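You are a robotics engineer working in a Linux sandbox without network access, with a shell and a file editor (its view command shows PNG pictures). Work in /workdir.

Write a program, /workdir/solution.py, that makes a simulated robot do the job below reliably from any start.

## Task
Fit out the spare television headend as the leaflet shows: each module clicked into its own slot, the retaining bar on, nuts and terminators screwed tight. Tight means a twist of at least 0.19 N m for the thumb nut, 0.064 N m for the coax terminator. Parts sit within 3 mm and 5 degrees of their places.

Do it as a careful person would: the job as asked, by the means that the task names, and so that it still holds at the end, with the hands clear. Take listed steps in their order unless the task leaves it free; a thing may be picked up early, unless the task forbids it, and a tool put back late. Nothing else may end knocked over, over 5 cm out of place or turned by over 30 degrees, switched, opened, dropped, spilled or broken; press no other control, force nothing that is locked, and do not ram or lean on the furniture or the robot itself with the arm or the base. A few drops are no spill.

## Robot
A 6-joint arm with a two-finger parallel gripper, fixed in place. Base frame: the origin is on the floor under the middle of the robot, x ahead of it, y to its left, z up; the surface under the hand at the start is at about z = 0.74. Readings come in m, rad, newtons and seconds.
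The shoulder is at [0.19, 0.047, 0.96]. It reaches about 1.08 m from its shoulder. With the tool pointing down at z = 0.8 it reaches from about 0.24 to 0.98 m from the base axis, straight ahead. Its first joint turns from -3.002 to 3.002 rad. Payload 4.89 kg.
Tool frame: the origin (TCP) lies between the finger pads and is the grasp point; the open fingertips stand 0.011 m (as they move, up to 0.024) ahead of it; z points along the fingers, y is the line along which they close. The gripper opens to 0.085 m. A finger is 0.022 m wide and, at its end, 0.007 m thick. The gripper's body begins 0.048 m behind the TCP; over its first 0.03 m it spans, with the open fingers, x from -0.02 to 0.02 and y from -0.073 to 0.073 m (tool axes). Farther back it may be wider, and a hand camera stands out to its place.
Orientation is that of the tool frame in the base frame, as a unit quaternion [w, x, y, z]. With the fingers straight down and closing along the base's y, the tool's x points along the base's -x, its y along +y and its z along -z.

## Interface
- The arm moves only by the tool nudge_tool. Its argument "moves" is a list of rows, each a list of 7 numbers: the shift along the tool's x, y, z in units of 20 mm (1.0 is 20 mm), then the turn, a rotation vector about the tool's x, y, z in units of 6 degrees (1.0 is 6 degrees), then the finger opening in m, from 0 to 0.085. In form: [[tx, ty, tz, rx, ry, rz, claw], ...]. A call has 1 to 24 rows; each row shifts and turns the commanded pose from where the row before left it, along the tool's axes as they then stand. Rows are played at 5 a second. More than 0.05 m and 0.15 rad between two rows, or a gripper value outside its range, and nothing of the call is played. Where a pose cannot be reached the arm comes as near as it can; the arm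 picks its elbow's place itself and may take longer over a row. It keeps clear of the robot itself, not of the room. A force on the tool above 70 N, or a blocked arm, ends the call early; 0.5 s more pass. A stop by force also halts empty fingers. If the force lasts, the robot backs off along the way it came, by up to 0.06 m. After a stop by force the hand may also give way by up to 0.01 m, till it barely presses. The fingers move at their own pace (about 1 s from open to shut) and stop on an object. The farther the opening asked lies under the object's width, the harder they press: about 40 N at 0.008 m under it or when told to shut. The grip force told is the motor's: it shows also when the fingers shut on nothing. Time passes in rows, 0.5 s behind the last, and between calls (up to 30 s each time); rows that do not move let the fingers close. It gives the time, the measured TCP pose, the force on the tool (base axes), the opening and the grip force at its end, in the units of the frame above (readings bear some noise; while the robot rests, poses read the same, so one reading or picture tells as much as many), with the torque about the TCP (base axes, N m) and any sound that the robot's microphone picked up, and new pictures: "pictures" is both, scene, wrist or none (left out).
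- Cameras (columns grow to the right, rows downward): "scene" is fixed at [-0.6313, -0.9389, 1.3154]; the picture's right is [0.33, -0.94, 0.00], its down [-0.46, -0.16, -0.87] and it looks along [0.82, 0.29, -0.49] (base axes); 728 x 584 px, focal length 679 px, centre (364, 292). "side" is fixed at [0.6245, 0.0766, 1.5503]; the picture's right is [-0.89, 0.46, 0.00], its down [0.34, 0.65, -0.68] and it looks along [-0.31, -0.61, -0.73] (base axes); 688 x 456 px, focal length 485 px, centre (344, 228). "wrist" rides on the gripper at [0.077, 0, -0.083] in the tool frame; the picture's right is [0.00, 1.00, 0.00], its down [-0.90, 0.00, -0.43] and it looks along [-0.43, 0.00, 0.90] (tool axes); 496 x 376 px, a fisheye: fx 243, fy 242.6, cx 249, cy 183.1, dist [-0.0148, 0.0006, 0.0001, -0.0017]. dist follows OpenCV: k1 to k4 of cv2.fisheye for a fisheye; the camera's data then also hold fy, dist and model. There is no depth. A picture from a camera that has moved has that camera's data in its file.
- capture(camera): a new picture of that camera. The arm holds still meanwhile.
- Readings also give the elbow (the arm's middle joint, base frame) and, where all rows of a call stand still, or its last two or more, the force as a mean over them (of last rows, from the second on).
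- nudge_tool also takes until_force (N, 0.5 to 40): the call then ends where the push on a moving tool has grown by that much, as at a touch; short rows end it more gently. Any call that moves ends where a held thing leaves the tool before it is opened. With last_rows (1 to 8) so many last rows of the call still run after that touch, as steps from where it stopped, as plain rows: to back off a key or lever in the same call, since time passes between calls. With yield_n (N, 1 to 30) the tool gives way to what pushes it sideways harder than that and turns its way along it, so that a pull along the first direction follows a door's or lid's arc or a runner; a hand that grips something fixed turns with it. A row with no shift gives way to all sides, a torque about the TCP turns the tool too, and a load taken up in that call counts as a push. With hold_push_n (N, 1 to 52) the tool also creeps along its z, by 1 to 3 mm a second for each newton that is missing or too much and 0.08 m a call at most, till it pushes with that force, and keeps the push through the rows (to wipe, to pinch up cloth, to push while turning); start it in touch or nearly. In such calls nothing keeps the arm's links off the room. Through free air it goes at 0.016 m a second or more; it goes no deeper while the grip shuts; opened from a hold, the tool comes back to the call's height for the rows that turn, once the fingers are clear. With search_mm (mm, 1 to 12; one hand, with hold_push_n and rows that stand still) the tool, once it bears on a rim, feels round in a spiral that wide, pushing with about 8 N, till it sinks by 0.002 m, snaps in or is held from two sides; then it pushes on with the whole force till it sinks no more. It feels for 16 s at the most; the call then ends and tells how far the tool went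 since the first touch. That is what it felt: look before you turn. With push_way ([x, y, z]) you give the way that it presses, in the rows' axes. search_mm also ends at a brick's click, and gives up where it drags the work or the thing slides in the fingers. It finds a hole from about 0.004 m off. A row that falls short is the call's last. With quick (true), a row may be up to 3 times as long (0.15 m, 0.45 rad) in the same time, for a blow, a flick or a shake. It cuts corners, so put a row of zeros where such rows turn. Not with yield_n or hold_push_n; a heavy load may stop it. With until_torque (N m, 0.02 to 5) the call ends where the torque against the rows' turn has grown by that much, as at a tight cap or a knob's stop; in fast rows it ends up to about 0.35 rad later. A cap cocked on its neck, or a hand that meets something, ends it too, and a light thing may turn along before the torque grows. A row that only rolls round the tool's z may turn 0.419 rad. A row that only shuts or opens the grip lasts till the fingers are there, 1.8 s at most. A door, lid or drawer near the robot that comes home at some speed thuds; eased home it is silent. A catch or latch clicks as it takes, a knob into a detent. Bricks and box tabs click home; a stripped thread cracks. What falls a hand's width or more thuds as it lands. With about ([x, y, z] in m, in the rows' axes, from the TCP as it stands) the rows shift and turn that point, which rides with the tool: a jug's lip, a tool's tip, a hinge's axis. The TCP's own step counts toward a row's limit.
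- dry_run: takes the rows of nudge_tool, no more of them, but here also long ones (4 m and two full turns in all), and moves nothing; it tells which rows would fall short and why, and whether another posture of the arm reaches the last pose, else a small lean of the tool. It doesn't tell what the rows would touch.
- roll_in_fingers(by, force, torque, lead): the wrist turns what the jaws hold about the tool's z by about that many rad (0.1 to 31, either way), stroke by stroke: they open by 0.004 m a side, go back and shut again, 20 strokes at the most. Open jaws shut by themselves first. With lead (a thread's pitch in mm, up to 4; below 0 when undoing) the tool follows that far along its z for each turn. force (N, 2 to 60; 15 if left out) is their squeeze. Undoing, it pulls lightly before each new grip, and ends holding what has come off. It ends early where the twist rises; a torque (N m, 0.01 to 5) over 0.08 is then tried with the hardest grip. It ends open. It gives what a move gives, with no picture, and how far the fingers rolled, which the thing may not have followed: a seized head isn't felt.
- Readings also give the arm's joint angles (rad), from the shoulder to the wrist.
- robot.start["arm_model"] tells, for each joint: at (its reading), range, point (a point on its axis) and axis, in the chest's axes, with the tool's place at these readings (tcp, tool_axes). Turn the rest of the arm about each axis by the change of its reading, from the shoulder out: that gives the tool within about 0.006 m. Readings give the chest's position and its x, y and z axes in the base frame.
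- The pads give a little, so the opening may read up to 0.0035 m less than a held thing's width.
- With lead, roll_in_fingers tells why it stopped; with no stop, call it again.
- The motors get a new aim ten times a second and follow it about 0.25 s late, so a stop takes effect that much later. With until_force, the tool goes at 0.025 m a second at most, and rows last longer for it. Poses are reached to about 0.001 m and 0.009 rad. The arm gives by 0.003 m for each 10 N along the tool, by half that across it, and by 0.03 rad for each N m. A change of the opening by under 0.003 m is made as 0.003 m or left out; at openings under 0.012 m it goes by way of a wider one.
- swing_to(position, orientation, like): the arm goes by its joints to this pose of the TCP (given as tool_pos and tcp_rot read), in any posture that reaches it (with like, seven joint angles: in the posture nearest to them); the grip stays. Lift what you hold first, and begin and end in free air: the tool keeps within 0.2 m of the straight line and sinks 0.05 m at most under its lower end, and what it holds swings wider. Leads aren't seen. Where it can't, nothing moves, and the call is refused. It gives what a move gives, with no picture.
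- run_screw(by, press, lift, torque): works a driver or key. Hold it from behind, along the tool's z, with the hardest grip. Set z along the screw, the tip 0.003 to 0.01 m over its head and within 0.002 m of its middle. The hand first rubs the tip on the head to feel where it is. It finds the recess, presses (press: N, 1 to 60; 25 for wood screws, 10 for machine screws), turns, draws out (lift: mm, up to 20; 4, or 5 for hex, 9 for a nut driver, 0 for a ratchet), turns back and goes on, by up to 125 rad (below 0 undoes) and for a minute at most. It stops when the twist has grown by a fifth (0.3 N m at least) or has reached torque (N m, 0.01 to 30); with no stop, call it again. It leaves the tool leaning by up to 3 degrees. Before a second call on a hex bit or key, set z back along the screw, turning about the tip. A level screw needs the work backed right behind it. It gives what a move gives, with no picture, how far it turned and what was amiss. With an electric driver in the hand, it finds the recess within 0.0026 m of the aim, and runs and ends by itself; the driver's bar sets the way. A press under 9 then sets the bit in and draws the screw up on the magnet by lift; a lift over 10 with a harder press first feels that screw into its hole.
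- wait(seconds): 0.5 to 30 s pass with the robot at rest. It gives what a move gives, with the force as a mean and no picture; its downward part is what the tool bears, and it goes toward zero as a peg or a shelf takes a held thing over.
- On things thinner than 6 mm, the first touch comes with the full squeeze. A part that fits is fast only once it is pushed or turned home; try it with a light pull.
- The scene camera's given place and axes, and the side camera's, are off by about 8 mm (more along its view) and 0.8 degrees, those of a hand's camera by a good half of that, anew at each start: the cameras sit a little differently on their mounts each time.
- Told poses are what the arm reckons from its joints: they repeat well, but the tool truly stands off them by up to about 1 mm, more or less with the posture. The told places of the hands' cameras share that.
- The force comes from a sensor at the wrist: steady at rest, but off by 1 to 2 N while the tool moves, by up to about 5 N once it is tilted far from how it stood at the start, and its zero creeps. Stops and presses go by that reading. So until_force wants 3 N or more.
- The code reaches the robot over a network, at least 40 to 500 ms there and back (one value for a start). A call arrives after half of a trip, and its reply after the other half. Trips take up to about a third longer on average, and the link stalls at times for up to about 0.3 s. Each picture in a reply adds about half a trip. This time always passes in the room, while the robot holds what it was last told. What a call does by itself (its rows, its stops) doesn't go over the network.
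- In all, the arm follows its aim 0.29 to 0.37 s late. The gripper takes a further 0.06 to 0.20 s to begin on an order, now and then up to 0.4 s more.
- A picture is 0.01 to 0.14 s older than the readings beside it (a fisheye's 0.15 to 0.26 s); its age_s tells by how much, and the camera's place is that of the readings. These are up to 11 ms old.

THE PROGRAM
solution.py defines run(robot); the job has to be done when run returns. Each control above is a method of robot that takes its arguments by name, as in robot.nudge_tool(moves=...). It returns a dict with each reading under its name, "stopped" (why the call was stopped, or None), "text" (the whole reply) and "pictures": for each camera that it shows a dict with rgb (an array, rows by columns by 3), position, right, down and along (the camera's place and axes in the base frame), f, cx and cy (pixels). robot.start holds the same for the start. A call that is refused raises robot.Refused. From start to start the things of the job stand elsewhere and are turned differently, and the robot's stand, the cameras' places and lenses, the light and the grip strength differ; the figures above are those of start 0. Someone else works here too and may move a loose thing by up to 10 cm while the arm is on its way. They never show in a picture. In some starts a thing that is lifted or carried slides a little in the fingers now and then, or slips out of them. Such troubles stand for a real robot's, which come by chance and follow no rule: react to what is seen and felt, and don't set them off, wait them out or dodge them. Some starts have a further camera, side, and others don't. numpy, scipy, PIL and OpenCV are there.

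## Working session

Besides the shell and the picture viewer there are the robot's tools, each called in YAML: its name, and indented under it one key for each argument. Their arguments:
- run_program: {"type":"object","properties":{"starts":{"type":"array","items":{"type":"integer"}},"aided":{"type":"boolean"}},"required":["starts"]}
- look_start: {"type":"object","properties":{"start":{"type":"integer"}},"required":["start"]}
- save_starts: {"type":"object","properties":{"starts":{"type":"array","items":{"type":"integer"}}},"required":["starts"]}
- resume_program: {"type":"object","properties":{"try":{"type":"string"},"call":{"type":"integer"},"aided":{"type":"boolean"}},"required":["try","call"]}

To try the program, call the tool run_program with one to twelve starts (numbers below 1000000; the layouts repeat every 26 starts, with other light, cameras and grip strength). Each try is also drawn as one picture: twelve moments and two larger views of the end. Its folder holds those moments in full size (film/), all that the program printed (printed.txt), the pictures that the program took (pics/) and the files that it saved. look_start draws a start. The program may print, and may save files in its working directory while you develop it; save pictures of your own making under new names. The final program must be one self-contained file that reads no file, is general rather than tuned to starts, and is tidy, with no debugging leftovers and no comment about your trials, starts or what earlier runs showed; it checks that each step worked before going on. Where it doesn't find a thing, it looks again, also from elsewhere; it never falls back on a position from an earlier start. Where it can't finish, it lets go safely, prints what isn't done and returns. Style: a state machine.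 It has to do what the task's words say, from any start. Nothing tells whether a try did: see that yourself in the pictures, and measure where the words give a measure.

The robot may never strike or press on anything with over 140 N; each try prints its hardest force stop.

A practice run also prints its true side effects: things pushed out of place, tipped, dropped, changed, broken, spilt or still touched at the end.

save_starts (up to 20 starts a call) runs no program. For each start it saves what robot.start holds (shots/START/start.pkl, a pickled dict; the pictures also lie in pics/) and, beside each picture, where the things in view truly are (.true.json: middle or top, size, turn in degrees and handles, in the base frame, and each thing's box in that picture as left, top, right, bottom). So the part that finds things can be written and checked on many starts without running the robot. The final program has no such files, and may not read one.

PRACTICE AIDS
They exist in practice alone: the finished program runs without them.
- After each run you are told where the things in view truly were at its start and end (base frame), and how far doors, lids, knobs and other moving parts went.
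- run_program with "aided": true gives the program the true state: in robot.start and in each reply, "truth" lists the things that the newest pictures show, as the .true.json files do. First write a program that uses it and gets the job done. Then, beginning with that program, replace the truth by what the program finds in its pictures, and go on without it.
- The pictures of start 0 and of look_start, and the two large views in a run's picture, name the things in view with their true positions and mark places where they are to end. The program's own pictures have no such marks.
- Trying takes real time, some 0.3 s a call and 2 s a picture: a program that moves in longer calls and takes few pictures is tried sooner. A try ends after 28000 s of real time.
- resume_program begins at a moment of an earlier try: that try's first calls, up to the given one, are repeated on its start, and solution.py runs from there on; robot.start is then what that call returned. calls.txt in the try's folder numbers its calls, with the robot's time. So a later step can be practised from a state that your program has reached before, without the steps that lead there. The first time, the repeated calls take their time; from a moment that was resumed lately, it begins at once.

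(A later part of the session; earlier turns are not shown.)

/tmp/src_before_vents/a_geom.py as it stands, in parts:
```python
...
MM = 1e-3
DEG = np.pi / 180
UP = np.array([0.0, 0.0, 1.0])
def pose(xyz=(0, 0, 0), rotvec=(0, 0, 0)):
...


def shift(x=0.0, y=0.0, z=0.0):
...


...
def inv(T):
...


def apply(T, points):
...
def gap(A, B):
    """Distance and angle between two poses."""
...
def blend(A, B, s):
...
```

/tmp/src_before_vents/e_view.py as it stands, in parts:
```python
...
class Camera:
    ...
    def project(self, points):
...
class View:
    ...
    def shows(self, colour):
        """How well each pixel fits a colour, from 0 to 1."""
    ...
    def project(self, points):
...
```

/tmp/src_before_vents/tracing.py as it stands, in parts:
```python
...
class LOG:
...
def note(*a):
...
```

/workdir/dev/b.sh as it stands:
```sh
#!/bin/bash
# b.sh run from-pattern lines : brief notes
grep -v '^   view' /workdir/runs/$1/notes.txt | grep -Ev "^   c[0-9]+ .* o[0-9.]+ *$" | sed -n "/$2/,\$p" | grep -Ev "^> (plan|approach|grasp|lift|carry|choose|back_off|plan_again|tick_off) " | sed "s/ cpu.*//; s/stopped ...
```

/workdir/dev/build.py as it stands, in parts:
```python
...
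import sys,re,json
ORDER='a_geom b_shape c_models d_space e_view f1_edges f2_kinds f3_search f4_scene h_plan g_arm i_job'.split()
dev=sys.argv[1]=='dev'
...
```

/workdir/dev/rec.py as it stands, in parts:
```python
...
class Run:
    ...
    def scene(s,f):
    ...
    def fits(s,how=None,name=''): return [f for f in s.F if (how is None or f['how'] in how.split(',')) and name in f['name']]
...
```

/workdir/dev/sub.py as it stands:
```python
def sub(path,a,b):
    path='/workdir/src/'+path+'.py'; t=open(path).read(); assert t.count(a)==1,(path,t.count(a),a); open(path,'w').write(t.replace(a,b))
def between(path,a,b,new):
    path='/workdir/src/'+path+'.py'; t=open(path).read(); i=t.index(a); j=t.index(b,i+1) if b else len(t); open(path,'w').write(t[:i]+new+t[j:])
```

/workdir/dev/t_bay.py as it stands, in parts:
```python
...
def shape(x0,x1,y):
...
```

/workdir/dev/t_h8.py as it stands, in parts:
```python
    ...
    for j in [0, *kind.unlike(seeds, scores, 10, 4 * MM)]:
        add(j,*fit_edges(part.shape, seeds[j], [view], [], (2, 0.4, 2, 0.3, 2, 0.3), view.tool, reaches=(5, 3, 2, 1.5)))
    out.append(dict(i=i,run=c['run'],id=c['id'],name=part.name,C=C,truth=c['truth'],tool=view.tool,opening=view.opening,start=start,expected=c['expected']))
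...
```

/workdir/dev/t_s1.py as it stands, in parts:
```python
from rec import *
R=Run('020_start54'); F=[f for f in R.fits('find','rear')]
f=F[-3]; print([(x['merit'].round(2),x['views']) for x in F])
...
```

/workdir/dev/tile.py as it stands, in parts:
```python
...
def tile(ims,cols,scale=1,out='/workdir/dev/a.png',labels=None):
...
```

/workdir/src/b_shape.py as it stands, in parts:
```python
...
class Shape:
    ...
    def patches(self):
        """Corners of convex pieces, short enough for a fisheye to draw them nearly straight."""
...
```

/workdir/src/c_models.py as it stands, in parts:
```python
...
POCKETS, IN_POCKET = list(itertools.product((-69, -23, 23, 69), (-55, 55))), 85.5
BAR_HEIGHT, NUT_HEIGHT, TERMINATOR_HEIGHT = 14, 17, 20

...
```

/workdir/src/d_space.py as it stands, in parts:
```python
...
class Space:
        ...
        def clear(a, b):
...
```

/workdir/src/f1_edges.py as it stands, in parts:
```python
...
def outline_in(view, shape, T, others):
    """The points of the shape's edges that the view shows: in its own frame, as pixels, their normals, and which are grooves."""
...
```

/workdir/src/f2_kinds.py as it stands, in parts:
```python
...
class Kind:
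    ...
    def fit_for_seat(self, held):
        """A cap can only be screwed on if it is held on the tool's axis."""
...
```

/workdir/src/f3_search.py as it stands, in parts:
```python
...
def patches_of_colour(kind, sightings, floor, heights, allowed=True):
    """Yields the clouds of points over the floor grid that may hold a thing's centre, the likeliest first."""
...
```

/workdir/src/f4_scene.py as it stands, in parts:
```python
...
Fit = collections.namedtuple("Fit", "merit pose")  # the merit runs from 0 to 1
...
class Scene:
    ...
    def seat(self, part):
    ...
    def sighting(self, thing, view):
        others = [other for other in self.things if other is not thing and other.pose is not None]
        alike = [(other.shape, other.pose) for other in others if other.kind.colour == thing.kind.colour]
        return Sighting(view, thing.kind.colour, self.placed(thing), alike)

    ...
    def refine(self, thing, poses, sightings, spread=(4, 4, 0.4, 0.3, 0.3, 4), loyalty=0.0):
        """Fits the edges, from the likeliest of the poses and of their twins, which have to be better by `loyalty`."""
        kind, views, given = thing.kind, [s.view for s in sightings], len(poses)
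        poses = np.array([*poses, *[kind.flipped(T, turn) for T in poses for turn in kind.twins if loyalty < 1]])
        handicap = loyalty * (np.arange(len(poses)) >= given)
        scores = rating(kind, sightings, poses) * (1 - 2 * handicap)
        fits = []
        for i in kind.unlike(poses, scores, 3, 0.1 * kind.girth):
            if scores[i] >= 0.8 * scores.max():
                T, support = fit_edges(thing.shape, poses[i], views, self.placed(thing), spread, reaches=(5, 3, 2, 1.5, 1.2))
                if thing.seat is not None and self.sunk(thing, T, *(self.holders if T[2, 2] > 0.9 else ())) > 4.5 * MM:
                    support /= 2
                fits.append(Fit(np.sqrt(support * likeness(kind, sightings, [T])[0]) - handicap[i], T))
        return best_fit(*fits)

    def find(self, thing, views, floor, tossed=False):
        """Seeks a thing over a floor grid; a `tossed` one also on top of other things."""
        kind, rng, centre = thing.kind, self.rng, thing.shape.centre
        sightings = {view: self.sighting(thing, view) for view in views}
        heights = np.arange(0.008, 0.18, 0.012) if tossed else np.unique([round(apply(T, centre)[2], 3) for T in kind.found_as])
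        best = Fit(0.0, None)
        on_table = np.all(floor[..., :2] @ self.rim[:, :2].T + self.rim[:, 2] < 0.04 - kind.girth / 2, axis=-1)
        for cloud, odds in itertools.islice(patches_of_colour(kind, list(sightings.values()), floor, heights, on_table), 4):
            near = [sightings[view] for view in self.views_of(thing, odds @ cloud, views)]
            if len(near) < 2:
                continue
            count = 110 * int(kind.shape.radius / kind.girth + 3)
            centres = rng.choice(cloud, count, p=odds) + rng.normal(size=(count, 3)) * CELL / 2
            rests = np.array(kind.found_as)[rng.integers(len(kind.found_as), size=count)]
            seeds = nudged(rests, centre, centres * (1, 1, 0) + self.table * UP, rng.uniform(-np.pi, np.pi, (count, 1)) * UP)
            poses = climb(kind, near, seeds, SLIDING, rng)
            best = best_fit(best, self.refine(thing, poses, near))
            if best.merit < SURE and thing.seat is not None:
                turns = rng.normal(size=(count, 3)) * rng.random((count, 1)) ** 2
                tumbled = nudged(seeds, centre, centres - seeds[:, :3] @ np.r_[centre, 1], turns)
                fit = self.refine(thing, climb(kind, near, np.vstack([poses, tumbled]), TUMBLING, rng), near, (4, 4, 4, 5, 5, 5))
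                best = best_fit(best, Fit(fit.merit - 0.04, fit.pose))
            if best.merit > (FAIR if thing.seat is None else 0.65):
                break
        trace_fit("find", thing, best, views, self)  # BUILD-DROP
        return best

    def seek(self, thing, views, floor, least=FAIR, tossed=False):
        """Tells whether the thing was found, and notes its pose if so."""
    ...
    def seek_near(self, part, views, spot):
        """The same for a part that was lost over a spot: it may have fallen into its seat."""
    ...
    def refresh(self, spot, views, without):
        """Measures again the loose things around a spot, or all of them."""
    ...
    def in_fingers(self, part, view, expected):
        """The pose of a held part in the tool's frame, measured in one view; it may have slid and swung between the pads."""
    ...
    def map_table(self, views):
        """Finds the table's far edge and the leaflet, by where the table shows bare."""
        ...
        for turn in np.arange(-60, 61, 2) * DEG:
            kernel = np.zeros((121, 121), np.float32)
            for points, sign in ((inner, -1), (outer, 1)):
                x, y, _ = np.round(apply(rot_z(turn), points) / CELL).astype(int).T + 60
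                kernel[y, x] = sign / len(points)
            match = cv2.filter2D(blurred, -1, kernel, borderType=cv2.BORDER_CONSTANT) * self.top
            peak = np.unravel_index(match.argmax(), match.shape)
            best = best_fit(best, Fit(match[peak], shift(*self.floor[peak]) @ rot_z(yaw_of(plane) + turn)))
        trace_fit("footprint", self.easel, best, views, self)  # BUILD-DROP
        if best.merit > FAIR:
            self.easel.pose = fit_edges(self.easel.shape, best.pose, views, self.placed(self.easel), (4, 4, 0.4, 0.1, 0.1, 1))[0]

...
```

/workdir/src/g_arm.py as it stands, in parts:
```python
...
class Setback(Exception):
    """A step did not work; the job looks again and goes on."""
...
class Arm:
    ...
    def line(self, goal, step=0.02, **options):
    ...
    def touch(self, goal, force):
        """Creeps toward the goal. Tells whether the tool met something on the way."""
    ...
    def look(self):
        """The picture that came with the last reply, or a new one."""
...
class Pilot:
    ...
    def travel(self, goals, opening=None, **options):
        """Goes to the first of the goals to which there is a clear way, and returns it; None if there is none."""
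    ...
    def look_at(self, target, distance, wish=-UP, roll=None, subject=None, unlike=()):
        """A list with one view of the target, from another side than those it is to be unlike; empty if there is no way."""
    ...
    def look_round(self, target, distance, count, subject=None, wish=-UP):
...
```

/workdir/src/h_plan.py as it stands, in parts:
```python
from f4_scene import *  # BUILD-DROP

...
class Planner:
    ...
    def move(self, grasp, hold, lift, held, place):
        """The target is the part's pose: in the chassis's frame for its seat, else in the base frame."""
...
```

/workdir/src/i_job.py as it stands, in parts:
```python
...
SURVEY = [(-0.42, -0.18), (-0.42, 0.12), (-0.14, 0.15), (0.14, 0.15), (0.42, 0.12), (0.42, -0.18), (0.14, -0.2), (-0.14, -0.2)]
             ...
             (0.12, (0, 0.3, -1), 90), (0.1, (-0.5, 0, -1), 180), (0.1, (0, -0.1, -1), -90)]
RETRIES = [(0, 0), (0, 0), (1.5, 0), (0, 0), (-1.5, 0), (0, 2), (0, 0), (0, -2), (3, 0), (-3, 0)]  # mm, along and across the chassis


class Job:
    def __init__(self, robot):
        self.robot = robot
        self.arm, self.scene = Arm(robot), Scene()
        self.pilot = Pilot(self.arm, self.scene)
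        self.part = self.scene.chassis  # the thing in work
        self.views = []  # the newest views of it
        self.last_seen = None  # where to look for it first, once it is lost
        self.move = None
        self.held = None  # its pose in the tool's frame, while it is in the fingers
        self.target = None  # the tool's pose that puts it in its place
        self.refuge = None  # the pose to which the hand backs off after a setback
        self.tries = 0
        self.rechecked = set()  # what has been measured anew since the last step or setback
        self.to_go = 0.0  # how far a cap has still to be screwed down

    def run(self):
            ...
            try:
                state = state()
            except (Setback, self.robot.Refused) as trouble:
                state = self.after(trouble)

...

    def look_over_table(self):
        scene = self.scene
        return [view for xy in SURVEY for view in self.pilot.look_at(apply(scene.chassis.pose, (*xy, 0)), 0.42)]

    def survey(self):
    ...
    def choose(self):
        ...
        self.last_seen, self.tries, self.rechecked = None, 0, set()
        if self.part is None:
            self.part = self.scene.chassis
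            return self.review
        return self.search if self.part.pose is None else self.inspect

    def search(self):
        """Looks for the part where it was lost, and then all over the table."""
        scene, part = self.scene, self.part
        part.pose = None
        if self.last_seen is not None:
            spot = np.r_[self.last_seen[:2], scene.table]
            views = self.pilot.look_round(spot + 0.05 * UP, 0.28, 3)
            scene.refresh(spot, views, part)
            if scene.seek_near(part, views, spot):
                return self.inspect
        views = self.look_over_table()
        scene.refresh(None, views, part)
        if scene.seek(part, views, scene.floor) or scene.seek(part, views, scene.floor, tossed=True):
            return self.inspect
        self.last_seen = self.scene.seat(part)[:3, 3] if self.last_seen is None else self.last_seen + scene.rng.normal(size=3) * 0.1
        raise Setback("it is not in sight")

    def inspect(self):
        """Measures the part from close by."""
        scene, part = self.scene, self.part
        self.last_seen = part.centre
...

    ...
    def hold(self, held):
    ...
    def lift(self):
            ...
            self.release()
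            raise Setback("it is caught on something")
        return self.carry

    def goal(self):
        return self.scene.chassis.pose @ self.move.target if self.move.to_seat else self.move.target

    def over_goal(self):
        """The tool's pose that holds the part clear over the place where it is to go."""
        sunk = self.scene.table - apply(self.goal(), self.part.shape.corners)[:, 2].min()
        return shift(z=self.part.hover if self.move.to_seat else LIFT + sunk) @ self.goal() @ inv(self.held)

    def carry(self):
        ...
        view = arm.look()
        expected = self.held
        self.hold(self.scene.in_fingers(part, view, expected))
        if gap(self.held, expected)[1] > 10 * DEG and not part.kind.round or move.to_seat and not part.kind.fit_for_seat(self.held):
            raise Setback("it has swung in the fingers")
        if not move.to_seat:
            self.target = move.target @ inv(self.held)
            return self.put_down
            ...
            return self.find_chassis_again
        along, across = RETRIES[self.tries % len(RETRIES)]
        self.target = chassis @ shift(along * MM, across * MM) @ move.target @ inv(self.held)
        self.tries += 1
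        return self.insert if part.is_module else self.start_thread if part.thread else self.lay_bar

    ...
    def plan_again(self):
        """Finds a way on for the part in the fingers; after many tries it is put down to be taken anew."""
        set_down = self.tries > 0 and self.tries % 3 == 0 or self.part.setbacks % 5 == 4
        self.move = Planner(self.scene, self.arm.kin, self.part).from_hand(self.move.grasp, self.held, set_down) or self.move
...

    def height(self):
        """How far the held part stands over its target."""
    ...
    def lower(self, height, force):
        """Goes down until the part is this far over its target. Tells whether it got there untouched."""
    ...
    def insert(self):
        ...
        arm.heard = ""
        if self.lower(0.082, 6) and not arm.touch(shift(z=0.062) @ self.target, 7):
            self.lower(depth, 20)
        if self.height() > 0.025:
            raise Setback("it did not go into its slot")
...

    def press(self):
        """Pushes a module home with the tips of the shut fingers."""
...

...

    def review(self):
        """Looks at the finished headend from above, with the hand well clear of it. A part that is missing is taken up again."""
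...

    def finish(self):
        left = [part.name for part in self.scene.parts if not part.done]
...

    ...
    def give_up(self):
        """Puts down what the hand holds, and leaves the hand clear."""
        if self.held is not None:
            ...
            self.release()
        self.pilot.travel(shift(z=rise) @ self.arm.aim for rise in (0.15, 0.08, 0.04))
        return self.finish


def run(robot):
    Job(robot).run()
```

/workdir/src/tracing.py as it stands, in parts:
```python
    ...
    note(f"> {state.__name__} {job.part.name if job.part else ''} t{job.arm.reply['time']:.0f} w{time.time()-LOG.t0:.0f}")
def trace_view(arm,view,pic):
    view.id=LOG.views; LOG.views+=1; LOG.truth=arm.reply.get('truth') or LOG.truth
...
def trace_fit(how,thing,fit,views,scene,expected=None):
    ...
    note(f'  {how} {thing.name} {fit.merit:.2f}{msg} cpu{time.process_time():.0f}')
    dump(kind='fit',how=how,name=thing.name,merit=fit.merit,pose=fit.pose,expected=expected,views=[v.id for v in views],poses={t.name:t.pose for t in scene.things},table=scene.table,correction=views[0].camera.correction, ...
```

```bash
cd /workdir/dev; python - <<'EOF'
from sub import *
sub('i_job','''RETRIES = [(0, 0), (0, 0), (1.5, 0), (0, 0), (-1.5, 0), (0, 2), (0, 0), (0, -2), (3, 0), (-3, 0)]  # mm, along and across the chassis
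''','''ALONG = (0, 2, -2, 4, -4)  # mm along the chassis at which a slot's guides are felt for
ACROSS = (0, 0, 2, 0, -2)  # mm across the chassis by which one try after another is shifted
''')
sub('i_job','''        along, across = RETRIES[self.tries % len(RETRIES)]
        self.target = chassis @ shift(along * MM, across * MM) @ move.target @ inv(self.held)
''','''        self.target = chassis @ shift(y=ACROSS[self.tries % len(ACROSS)] * MM) @ move.target @ inv(self.held)
''')
sub('i_job','''        if self.lower(0.082, 6) and not arm.touch(shift(z=0.062) @ self.target, 7):
            self.lower(depth, 20)
''','''        if self.lower(0.082, 6) and self.feel_for_guides():
            self.lower(depth, 20)
''')
sub('i_job','''    def press(self):''','''    def feel_for_guides(self):
        """Tells whether the module has entered its guides, whose tops lie a little under the plate."""
        arm = self.arm
        for along in ALONG:
            aside = shift(*(along * MM * self.scene.chassis.pose[:3, 0])) @ self.target
            if along and not arm.line(shift(z=0.078) @ aside, step=0.004, until_force=10, still=1):
                break
            if not arm.touch(shift(z=0.062) @ aside, 7):
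                note(f"  guides at {along}")  # BUILD-DROP
                self.target = blend(self.target, aside, 0.6)
                return True
            if self.height() > 0.077:
                break
        return False

    def press(self):''')
sub('f4_scene','(2, 0.4, 2, 0.3, 2, 0.3), view.tool','(2, 1, 2, 0.3, 2, 0.3), view.tool')
EOF
grep -n "def shift" -A3 ../src/a_geom.py; W=150 ./b.sh 020_start60 '> inspect front term' 75
```

```text
26:def shift(x=0.0, y=0.0, z=0.0):
27-    return pose((x, y, z))
28-
29-
> inspect front terminator t1260
  follow front terminator 0.86 at[403,16,6] tilt90 moved 20.5 TRUE[1.1,1.7,-0.0]
  hole 1.7342915534973145 0.23832082748413086
  level front terminator 1.00 at[403,16,7] tilt90 moved 0.0 TRUE[1.2,1.7,-1.0]
  plan cost 1.90 stops 1 grasp 18 w15 lift 0.025
  confirm front terminator 0.77 at[403,16,7] tilt90 moved 0.3 TRUE[1.1,1.8,-0.9]
  level front terminator 1.00 at[403,16,7] tilt90 moved 0.0 TRUE[1.1,1.8,-1.0]
   c314 p[669.7,-63.8,768.1] d[0.1,-0.6,0.2] F[-0.2,2.8,-0.5] o0.0324 {uf6}  
   c316 p[669.8,-63.5,792.0] d[0.2,-0.3,-0.9] F[-0.2,3.1,-0.8] o0.0148 {uf15}  
  held front terminator 0.61 at[110,-220,35] tilt3 slid[-1.0,0.1,-0.0][-0.0,3.1,0.0] TRUE[-0.1,0.5,-2.2]
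> put_down front terminator t1317
   c319 p[458.8,255.3,774.4] d[0.1,0.1,-0.6] F[-2.5,-1.8,-0.4] o0.0148 {uf10}  
   c320 p[458.8,255.5,770.6] d[0.1,0.3,13.6] F[-2.2,-1.9,0.3] o0.0148 {uf3} STOP 
> inspect front terminator t1325
  follow front terminator 0.75 at[111,-221,11] tilt180 moved 20.5 TRUE[1.5,2.6,-1.8]
  hole -0.17049384117126465 None
  level front terminator 1.00 at[111,-221,10] tilt0 moved 0.0 TRUE[1.3,2.3,-0.7]
  plan cost 0.67 stops 0 grasp 0 w15 lift 0.025
  confirm front terminator 0.82 at[111,-221,10] tilt0 moved 0.4 TRUE[1.3,1.9,-0.7]
  level front terminator 1.00 at[111,-221,10] tilt0 moved 0.0 TRUE[1.2,2.1,-0.7]
   c329 p[447.6,238.0,769.3] d[-0.2,0.1,-0.1] F[0.6,0.2,0.1] o0.0335 {uf6}  
   c331 p[448.0,237.6,794.7] d[0.2,-0.3,0.3] F[0.4,0.1,-0.6] o0.0144 {uf15}  
  held front terminator 0.55 at[169,-20,130] tilt12 slid[0.3,-0.0,-2.5][0.0,12.0,-0.0] TRUE[5.0,3.0,-3.2]
!! front terminator: it has swung in the fingers
   c333 p[652.5,182.0,886.0] d[-0.3,-0.1,-0.3] F[0.5,0.4,0.2] o0.0144 {uf4}  
  from hand cost 1.11 stops 1 swing -15
  held front terminator 0.56 at[110,-217,34] tilt66 slid[-14.1,0.0,11.6][-0.0,51.5,-0.0] TRUE[1.9,0.1,-1.1]
> put_down front terminator t1387
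   c335 p[434.7,238.9,770.8] d[-0.5,0.4,0.4] F[-0.8,2.0,1.2] o0.0144 {uf10}  
   c336 p[435.4,238.2,764.5] d[0.2,-0.3,12.1] F[-1.1,2.5,0.6] o0.0144 {uf3} STOP 
> inspect front terminator t1396
  follow front terminator 0.52 at[110,-223,11] tilt15 moved 2.5 TRUE[0.7,-2.0,-4.8]
  find front terminator 0.86 at[112,-223,7] tilt90 moved 20.5 TRUE[1.0,0.5,-0.9]
  hole 2.0290613174438477 0.19880104064941406
  level front terminator 1.00 at[113,-223,7] tilt90 moved 0.0 TRUE[0.8,0.9,-1.0]
  plan cost 1.97 stops 1 grasp 19 w15 lift 0.025
  confirm front terminator 0.78 at[113,-224,7] tilt90 moved 1.0 TRUE[1.8,1.0,-0.8]
  level front terminator 1.00 at[113,-223,7] tilt90 moved 0.0 TRUE[0.9,0.9,-1.0]
   c350 p[431.8,235.1,769.6] d[-0.2,-0.1,0.1] F[-0.2,1.4,1.0] o0.0328 {uf6}  
   c352 p[431.8,235.1,794.2] d[-0.2,-0.1,-0.3] F[-0.4,1.4,-0.2] o0.014 {uf15}  
  held front terminator 0.61 at[351,-140,35] tilt0 slid[-0.8,-0.1,-0.1][0.0,-0.1,0.0] TRUE[-0.9,1.2,-0.4]
> put_down front terminator t1456
   c355 p[539.7,-20.5,770.9] d[0.2,-0.7,-0.7] F[-0.4,2.2,-1.9] o0.0137 {uf10}  
   c356 p[539.8,-20.5,764.9] d[0.3,-0.7,11.3] F[-0.3,2.4,-1.4] o0.0137 {uf3} STOP 
> inspect front terminator t1464
  follow front terminator 0.84 at[351,-141,9] tilt179 moved 20.7 TRUE[1.3,1.8,0.6]
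  hole -0.0761256217956543 None
  level front terminator 1.00 at[351,-142,10] tilt0 moved 0.0 TRUE[1.7,2.1,-0.7]
  plan cost 0.67 stops 0 grasp 0 w15 lift 0.025
  confirm front terminator 0.80 at[350,-141,10] tilt0 moved 0.9 TRUE[1.4,1.2,-0.7]
  level front terminator 1.00 at[351,-141,10] tilt0 moved 0.0 TRUE[1.6,1.8,-0.7]
   c365 p[527.2,-2.3,769.8] d[-0.2,-0.5,0.4] F[0.2,-0.0,0.4] o0.0331 {uf6}  
   c367 p[527.5,-2.4,794.1] d[0.1,-0.6,-0.3] F[0.3,0.0,0.1] o0.0148 {uf15}  
  held front terminator 0.56 at[162,-9,127] tilt30 slid[1.4,0.0,2.3][0.0,-30.0,0.0] TRUE[-6.8,-3.9,-0.2]
!! front terminator: it has swung in the fingers
   c369 p[652.7,182.8,887.0] d[-0.3,0.6,0.2] F[0.2,0.1,0.4] o0.014 {uf4}  
  from hand cost 0.99 stops 1 swing 0
  held front terminator 0.88 at[114,-226,32] tilt35 slid[-7.9,-0.1,5.6][0.0,35.2,0.0] TRUE[0.3,0.4,7.7]
> put_down front terminator t1503
   c371 p[443.4,235.6,781.9] d[-0.4,0.0,-0.1] F[0.9,0.4,0.8] o0.014 {uf10}  
   c372 p[443.8,235.6,769.2] d[0.0,0.0,5.2] F[0.3,0.2,0.9] o0.014 {uf3} STOP 
!! front terminator: it has been taken anew many times
   c375 p[438.9,232.7,849.2] d[0.1,-0.1,0.3] F[0.5,0.1,-0.1] o0.0331 {uf25}  
> inspect front terminator t1515
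  follow front terminator 0.53 at[110,-222,3] tilt1 moved 2.4 TRUE[-0.8,-1.4,5.9]
  find front terminator 0.82 at[113,-224,10] tilt180 moved 27.2 TRUE[0.7,1.4,-0.7]
  hole -0.1765766143798828 None
  level front terminator 1.00 at[113,-224,10] tilt0 moved 0.0 TRUE[0.7,1.4,-0.7]
  plan cost 0.67 stops 0 grasp 0 w15 lift 0.025
  confirm front terminator 0.79 at[113,-224,10] tilt0 moved 0.3 TRUE[0.9,1.2,-0.7]
  level front terminator 1.00 at[113,-224,10] tilt0 moved 0.0 TRUE[0.8,1.3,-0.7]
   c382 p[445.6,235.5,769.4] d[0.4,-0.2,-0.0] F[0.3,0.1,0.6] o0.0335 {uf6}  
   c384 p[445.1,235.3,794.7] d[-0.1,-0.4,0.3] F[-0.2,0.1,0.0] o0.0148 {uf15}  
  held front terminator 0.57 at[161,-7,127] tilt16 slid[-5.4,-0.1,0.7][0.0,-16.4,0.0] TRUE[-8.1,-5.1,-0.6]
!! front terminator: it has swung in the fingers
```

```bash
cd /workdir/dev; export OMP_NUM_THREADS=1; python - <<'EOF'
from rec import *
R=Run('020_start60'); F=R.fits('held','front')
ims=[];lab=[]
for f in F:
    sc,t,vs=R.scene(f); v=vs[0]
    px=v.project(apply(f['expected'],t.shape.centre)[None])[0].astype(int)
    s=4; im=cv2.resize(v.picture[...,::-1],None,fx=s,fy=s,interpolation=cv2.INTER_CUBIC)[...,::-1].copy()
    for T,col in ((f['expected'],(0,0,255)),(f['pose'],(255,0,0))):
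        for p in outline_in(v,t.shape,T,[])[1]: cv2.circle(im,tuple(((p+.5)*s).astype(int)),1,col,-1)
    ims.append(im[(px[1]-45)*s:(px[1]+45)*s,(px[0]-45)*s:(px[0]+45)*s]); lab.append(f"v{v.id} {f['merit']:.2f}")
tile(ims,5,1,labels=lab)
EOF
cat tile.py | head -20
```

```text
import sys, cv2, numpy as np
def tile(ims,cols,scale=1,out='/workdir/dev/a.png',labels=None):
    ims=[cv2.resize(i,None,fx=scale,fy=scale,interpolation=cv2.INTER_CUBIC if scale>1 else cv2.INTER_AREA) if scale!=1 else i.copy() for i in ims]
    h=max(i.shape[0] for i in ims); w=max(i.shape[1] for i in ims)
    ims=[cv2.copyMakeBorder(i,0,h-i.shape[0],0,w-i.shape[1],0) for i in ims]
    if labels:
        for i,l in zip(ims,labels): cv2.putText(i,str(l),(4,16),0,.55,(0,255,255),1,cv2.LINE_AA)
    while len(ims)%cols: ims.append(np.zeros_like(ims[0]))
    cv2.imwrite(out,np.vstack([np.hstack(ims[i:i+cols]) for i in range(0,len(ims),cols)]))
if __name__=='__main__':
    fs=sys.argv[3:]
    tile([cv2.imread(f) for f in fs],int(sys.argv[1]),float(sys.argv[2]),labels=[f.split('/')[-1][:-4] for f in fs])
```

View /workdir/dev/a.png

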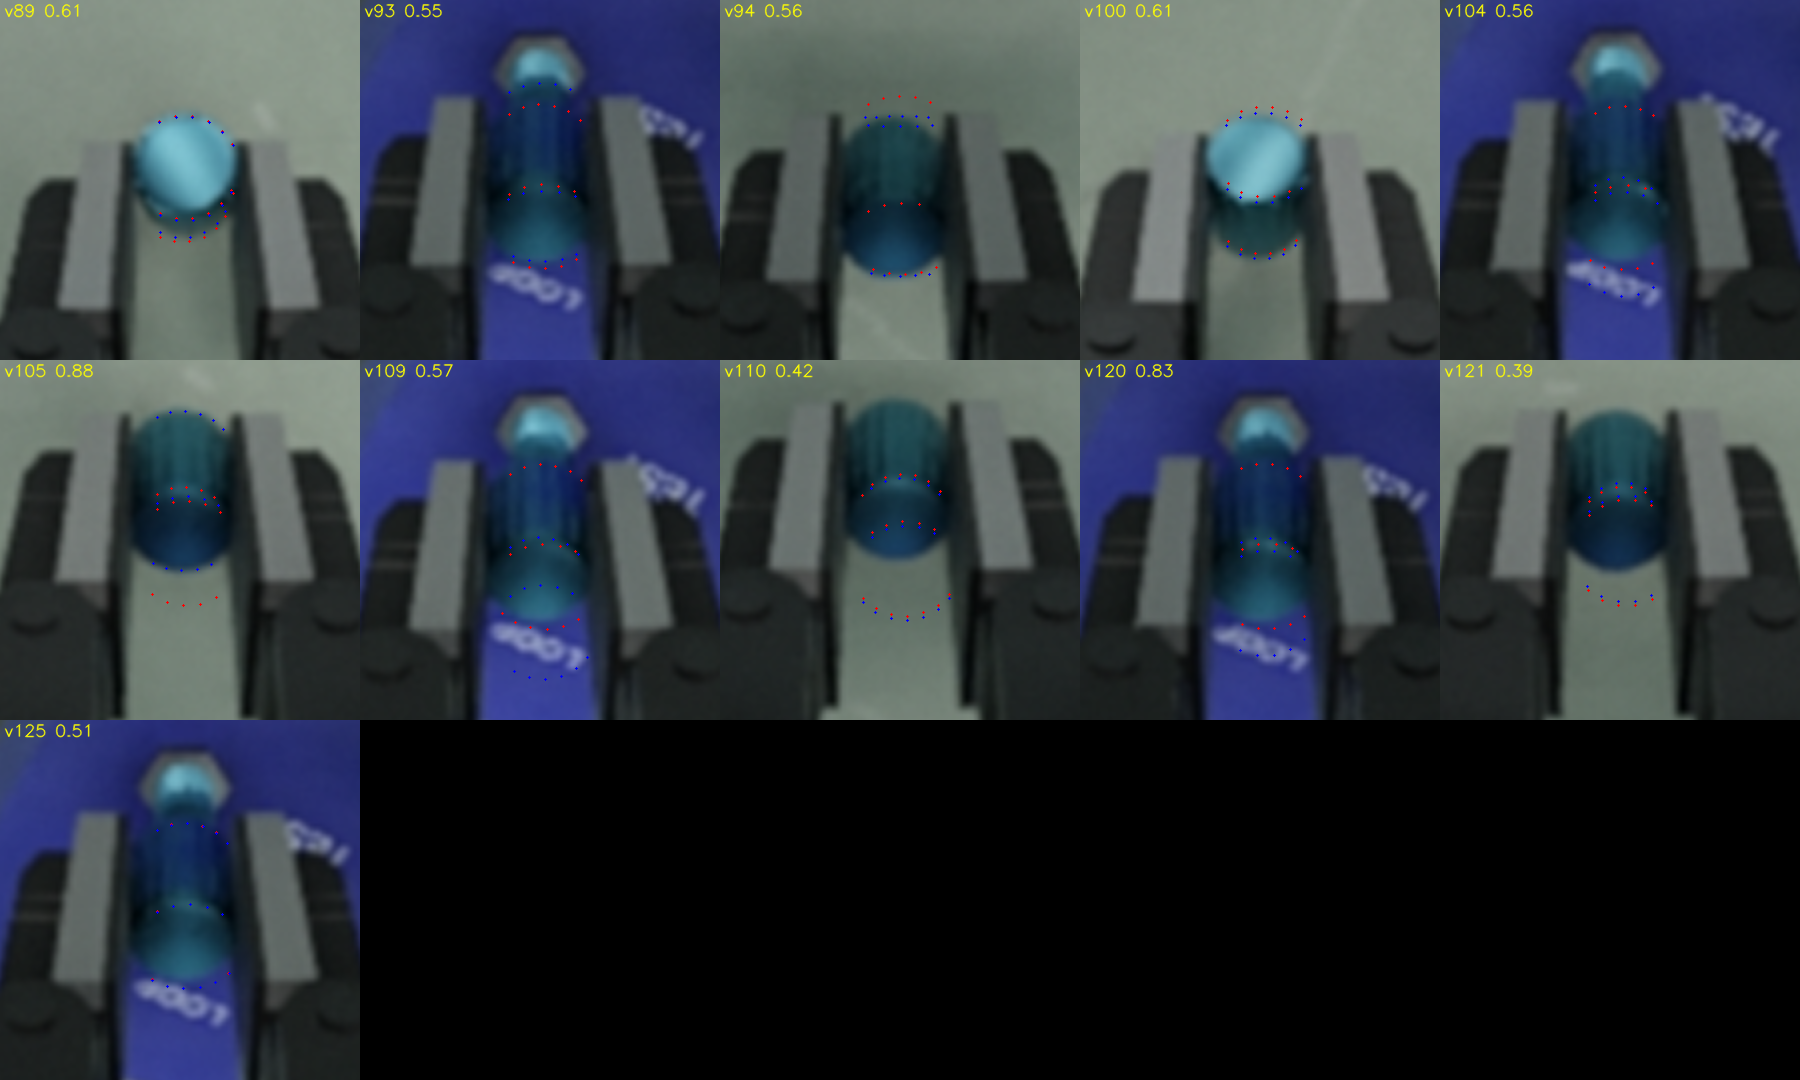

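```bash
cd /workdir/dev; python - <<'EOF'
from sub import *
sub('i_job','''            raise Setback("it is caught on something")
        return self.carry
''','''            raise Setback("it is caught on something")
        if self.part.kind.round and self.move.to_seat:  # a cap stands out against the table, but not against the chassis
            self.measure_hold(arm.look())
        return self.carry

    def measure_hold(self, view):
        kind, expected = self.part.kind, self.held
        self.hold(self.scene.in_fingers(self.part, view, expected))
        if gap(self.held, expected)[1] > 10 * DEG and not kind.round or self.move.to_seat and not kind.fit_for_seat(self.held):
            raise Setback("it has swung in the fingers")
''')
sub('i_job','''        expected = self.held
        self.hold(self.scene.in_fingers(part, view, expected))
        if gap(self.held, expected)[1] > 10 * DEG and not part.kind.round or move.to_seat and not part.kind.fit_for_seat(self.held):
            raise Setback("it has swung in the fingers")
        if not move.to_seat:
''','''        if not (part.kind.round and move.to_seat):
            self.measure_hold(view)
        if not move.to_seat:
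''')
sub('i_job','''set_down = self.tries > 0 and self.tries % 3 == 0 or self.part.setbacks % 5 == 4''','''set_down = self.tries > 0 and (self.tries % 2 == 0 or self.part.kind.round) or self.part.setbacks % 5 == 4''')
between('i_job','    def review(self):','    def finish(self):','''    def withdraw(self):
        """Leaves the hand clear of the work."""
        self.pilot.travel(shift(z=rise) @ self.arm.aim for rise in (0.15, 0.08, 0.04))
        return self.finish

''')
sub('i_job','''        if self.part is None:
            self.part = self.scene.chassis
            return self.review
''','''        if self.part is None:
            self.part = self.scene.chassis
            return self.withdraw
''')
sub('i_job','''        self.pilot.travel(shift(z=rise) @ self.arm.aim for rise in (0.15, 0.08, 0.04))
        return self.finish


def run''','''        return self.withdraw


def run''')
sub('i_job','''"""Puts down what the hand holds, and leaves the hand clear."""''','''"""Puts down what the hand holds."""''')
between('i_job','    def search(self):','    def inspect(self):','''    def search(self):
        """Looks for the part where it was lost, then all over the table, and closely wherever its colour shows."""
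        scene, part = self.scene, self.part
        part.pose = None
        if self.last_seen is not None and self.seek_at(self.last_seen):
            return self.inspect
        views = self.look_over_table(stray=0.05)
        scene.refresh(None, views, part)
        if scene.seek(part, views, scene.floor) or any(map(self.seek_at, scene.likely_spots(part, views))):
            return self.inspect
        self.last_seen = scene.seat(part)[:3, 3] if self.last_seen is None else self.last_seen + scene.rng.normal(size=3) * 0.1
        raise Setback("it is not in sight")

    def seek_at(self, point):
        spot = np.r_[point[:2], self.scene.table]
        views = self.pilot.look_round(spot + 0.05 * UP, 0.28, 3)
        self.scene.refresh(spot, views, self.part)
        return self.scene.seek_near(self.part, views, spot)

''')
sub('i_job','''    def look_over_table(self):
        scene = self.scene
        return [view for xy in SURVEY for view in self.pilot.look_at(apply(scene.chassis.pose, (*xy, 0)), 0.42)]
''','''    def look_over_table(self, stray=0.0):
        spots = SURVEY + self.scene.rng.normal(size=np.shape(SURVEY)) * stray
        return [view for xy in spots for view in self.pilot.look_at(apply(self.scene.chassis.pose, (*xy, 0)), 0.42)]
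''')
sub('i_job','''            except (Setback, self.robot.Refused) as trouble:
''','''            except Exception as trouble:  # whatever went wrong, the hand has to be backed off safely
                trace_trouble(trouble)  # BUILD-DROP
''')
sub('i_job','''        self.robot = robot
        self.arm, self.scene''','''        self.arm, self.scene''')
sub('tracing','def trace_view(','''def trace_trouble(e):
    if type(e).__name__ not in ('Setback','Dropped'):
        import traceback; print('BUG',traceback.format_exc()[-700:]); note('!! BUG',traceback.format_exc())
def trace_view(''')
sub('tracing',"correction=views[0].camera.correction,tone=views[0].camera.table_tone,call=LOG.calls)","correction=views[0].camera.correction if views else None,tone=views[0].camera.table_tone if views else None,call=LOG.calls)")
sub('f4_scene','''        others = [other for other in self.things if other is not thing and other.pose is not None]
        alike = [(other.shape, other.pose) for other in others if other.kind.colour == thing.kind.colour]
''','''        """The leaflet, with its pictures of the parts, counts as alike to them all."""
        others = [other for other in self.things if other is not thing and other.pose is not None]
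        alike = [(other.shape, other.pose) for other in others if other.kind.colour == thing.kind.colour or other is self.easel]
''')
sub('f4_scene','''        kind, views, given = thing.kind, [s.view for s in sightings], len(poses)
''','''        if not sightings:
            return Fit(0.0, poses[0])
        kind, views, given = thing.kind, [s.view for s in sightings], len(poses)
''')
sub('f4_scene','''    def find(self, thing, views, floor, tossed=False):
        """Seeks a thing over a floor grid; a `tossed` one also on top of other things."""
        kind, rng, centre = thing.kind, self.rng, thing.shape.centre
        sightings = {view: self.sighting(thing, view) for view in views}
        heights = np.arange(0.008, 0.18, 0.012) if tossed else np.unique([round(apply(T, centre)[2], 3) for T in kind.found_as])
        best = Fit(0.0, None)
        on_table = np.all(floor[..., :2] @ self.rim[:, :2].T + self.rim[:, 2] < 0.04 - kind.girth / 2, axis=-1)
        for cloud, odds in itertools.islice(patches_of_colour(kind, list(sightings.values()), floor, heights, on_table), 4):
''','''    def patches(self, kind, sightings, floor, tossed, count):
        """The likeliest patches of a kind's colour over a floor grid; for a `tossed` thing also on top of others."""
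        heights = np.arange(0.008, 0.18, 0.012) if tossed else np.unique([round(apply(T, kind.shape.centre)[2], 3) for T in kind.found_as])
        on_table = np.all(floor[..., :2] @ self.rim[:, :2].T + self.rim[:, 2] < 0.04 - kind.girth / 2, axis=-1)
        return itertools.islice(patches_of_colour(kind, list(sightings), floor, heights, on_table), count)

    def likely_spots(self, part, views):
        """Places that deserve a closer look for a lost part."""
        sightings, spots = [self.sighting(part, view) for view in views], []
        for tossed in (False, True):
            for cloud, odds in self.patches(part.kind, sightings, self.floor, tossed, 5):
                if all(np.linalg.norm((odds @ cloud - spot)[:2]) > 0.1 for spot in spots):
                    spots.append(odds @ cloud)
                    yield spots[-1]

    def find(self, thing, views, floor, tossed=False):
        """The best fit of a thing to the patches of its colour."""
        kind, rng, centre = thing.kind, self.rng, thing.shape.centre
        sightings = {view: self.sighting(thing, view) for view in views}
        best = Fit(0.0, None)
        for cloud, odds in self.patches(kind, sightings.values(), floor, tossed, 4):
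''')
EOF
cat > t_s2.py <<'EOF'
from rec import *
import resource
R=Run('020_start54'); F=[f for f in R.fits('find','rear')]
print([(x['merit'].round(2),len(x['views'])) for x in F[-5:]])
f=F[-3]
sc,t,vs=R.scene(f); t.pose=None
poses={x.name:x.pose for x in sc.things}
sc.map_table([R.V[i] for i in R.fits('footprint')[0]['views']])
P=np.array([.528,-.102,.747]); print('true',apply(inv(sc.chassis.pose),P))
t0=time.time()
for s in sc.likely_spots(t,vs): print((apply(inv(sc.chassis.pose),s)*1e3).round(),round(time.time()-t0,1))
for f in F[-4:]:
    sc2,t,vs=R.scene(f); t.pose=None; sc2.rim=sc.rim
    sc2.find(t,vs,sc.floor,True)
print(resource.getrusage(0).ru_maxrss/1e3)
EOF
OMP_NUM_THREADS=1 python t_s2.py
```

```text
[(np.float64(0.84), 20), (np.float64(0.41), 3), (np.float64(0.4), 8), (np.float64(0.64), 8), (np.float64(0.65), 2)]
  footprint leaflet 0.95 at[105,390,131] tilt0 moved 7.2 cpu3
true [-0.452 -0.276  0.005]
[-452. -275.    8.] 0.5
[-761.   29.    9.] 0.5
[240. 125.   8.] 0.5
[756. 195.   9.] 0.5
[ 31.  31. 104.] 2.3
  find rear terminator 0.00 cpu7
  find rear terminator 0.60 at[31,37,95] tilt123 cpu14
  find rear terminator 0.60 at[31,37,95] tilt123 cpu20
  find rear terminator 0.00 cpu21
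339.732
```

```bash
cd /workdir/dev; python - <<'EOF'
from sub import *
sub('f4_scene','''        """The leaflet, with its pictures of the parts, counts as alike to them all."""
        others = [other for other in self.things if other is not thing and other.pose is not None]
        alike = [(other.shape, other.pose) for other in others if other.kind.colour == thing.kind.colour or other is self.easel]
''','''        """Yellow counts as alike to brass, and the leaflet, with its pictures of the parts, as alike to everything."""
        others = [other for other in self.things if other is not thing and other.pose is not None]
        colours = thing.kind.colour, thing.kind.colour.replace("brass", "yellow")
        alike = [(other.shape, other.pose) for other in others if other.kind.colour in colours or other is self.easel]
''')
sub('c_models','BAR_HEIGHT, NUT_HEIGHT, TERMINATOR_HEIGHT = 14, 17, 20','BAR_HEIGHT = 14')
EOF
grep -n "NUT_HEIGHT\|TERMINATOR_HEIGHT\|self.robot\b" ../src/*.py | head; OMP_NUM_THREADS=1 python t_s2.py; cat cfg.json; cd ..; python dev/build.py dev; cat dev/build.py
```

```text
../src/g_arm.py:22:        self.robot = robot
../src/g_arm.py:52:            self.take(self.robot.nudge_tool(moves=rows, **extra))
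../src/g_arm.py:99:        self.take(self.robot.roll_in_fingers(by=12, torque=thread.torque, lead=thread.pitch))
../src/g_arm.py:106:        picture = (self.reply.get("pictures") or {}).get("wrist") or self.robot.capture(camera="wrist")["pictures"]["wrist"]
[(np.float64(0.84), 20), (np.float64(0.41), 3), (np.float64(0.4), 8), (np.float64(0.64), 8), (np.float64(0.65), 2)]
  footprint leaflet 0.95 at[105,390,131] tilt0 moved 7.2 cpu3
true [-0.452 -0.276  0.005]
[-452. -275.    8.] 0.7
[-761.   29.    9.] 0.7
[240. 125.   8.] 0.7
[756. 195.   9.] 0.7
[-749.  320.  123.] 2.6
  find rear terminator 0.00 cpu8
  find rear terminator 0.00 cpu10
  find rear terminator 0.00 cpu12
  find rear terminator 0.00 cpu13
339.204
{}
2317 lines
"""build.py dev|final: writes /workdir/solution.py"""
import sys,re,json
ORDER='a_geom b_shape c_models d_space e_view f1_edges f2_kinds f3_search f4_scene h_plan g_arm i_job'.split()
dev=sys.argv[1]=='dev'
out=[open('/workdir/src/head.txt').read().rstrip('\n')+'\n']
for name in ORDER:
    lines=open(f'/workdir/src/{name}.py').read().split('\n')
    lines=[l for l in lines if not (l.endswith('# BUILD-DROP') and (not dev or l.startswith('from ')))]
    text='\n'.join(lines).strip('\n')+'\n'
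    out.append(text if name=='a_geom' else '\n\n'+text)
    if dev and name=='a_geom':
        out.append('\n\n'+open('/workdir/src/tracing.py').read().replace('from a_geom import *\n',''))
text=''.join(out)
if dev:
    text+='''

import os
CFG=%r
def run(robot):
    only = CFG.get(os.getcwd().split('start')[-1])
    class Partial(Job):
        def choose(self):
            if not any(not p.done and any(w in p.name for w in only) for p in self.scene.parts): return self.finish
            parts = self.scene.parts
            self.scene.parts = [p for p in parts if any(w in p.name for w in only)]
            state = Job.choose(self)
            self.scene.parts = parts
            return state
        def plan(self):
            if 'DRAG' in only and not hasattr(self.part, 'dragged'):
                self.part.dragged = True
                return self.drag
            return Job.plan(self)
    (Partial if only else Job)(robot).run()
'''%json.load(open('/workdir/dev/cfg.json'))
open('/workdir/solution.py','w').write(text)
compile(text,'solution.py','exec'); print(len(text.split('\n')),'lines')
```

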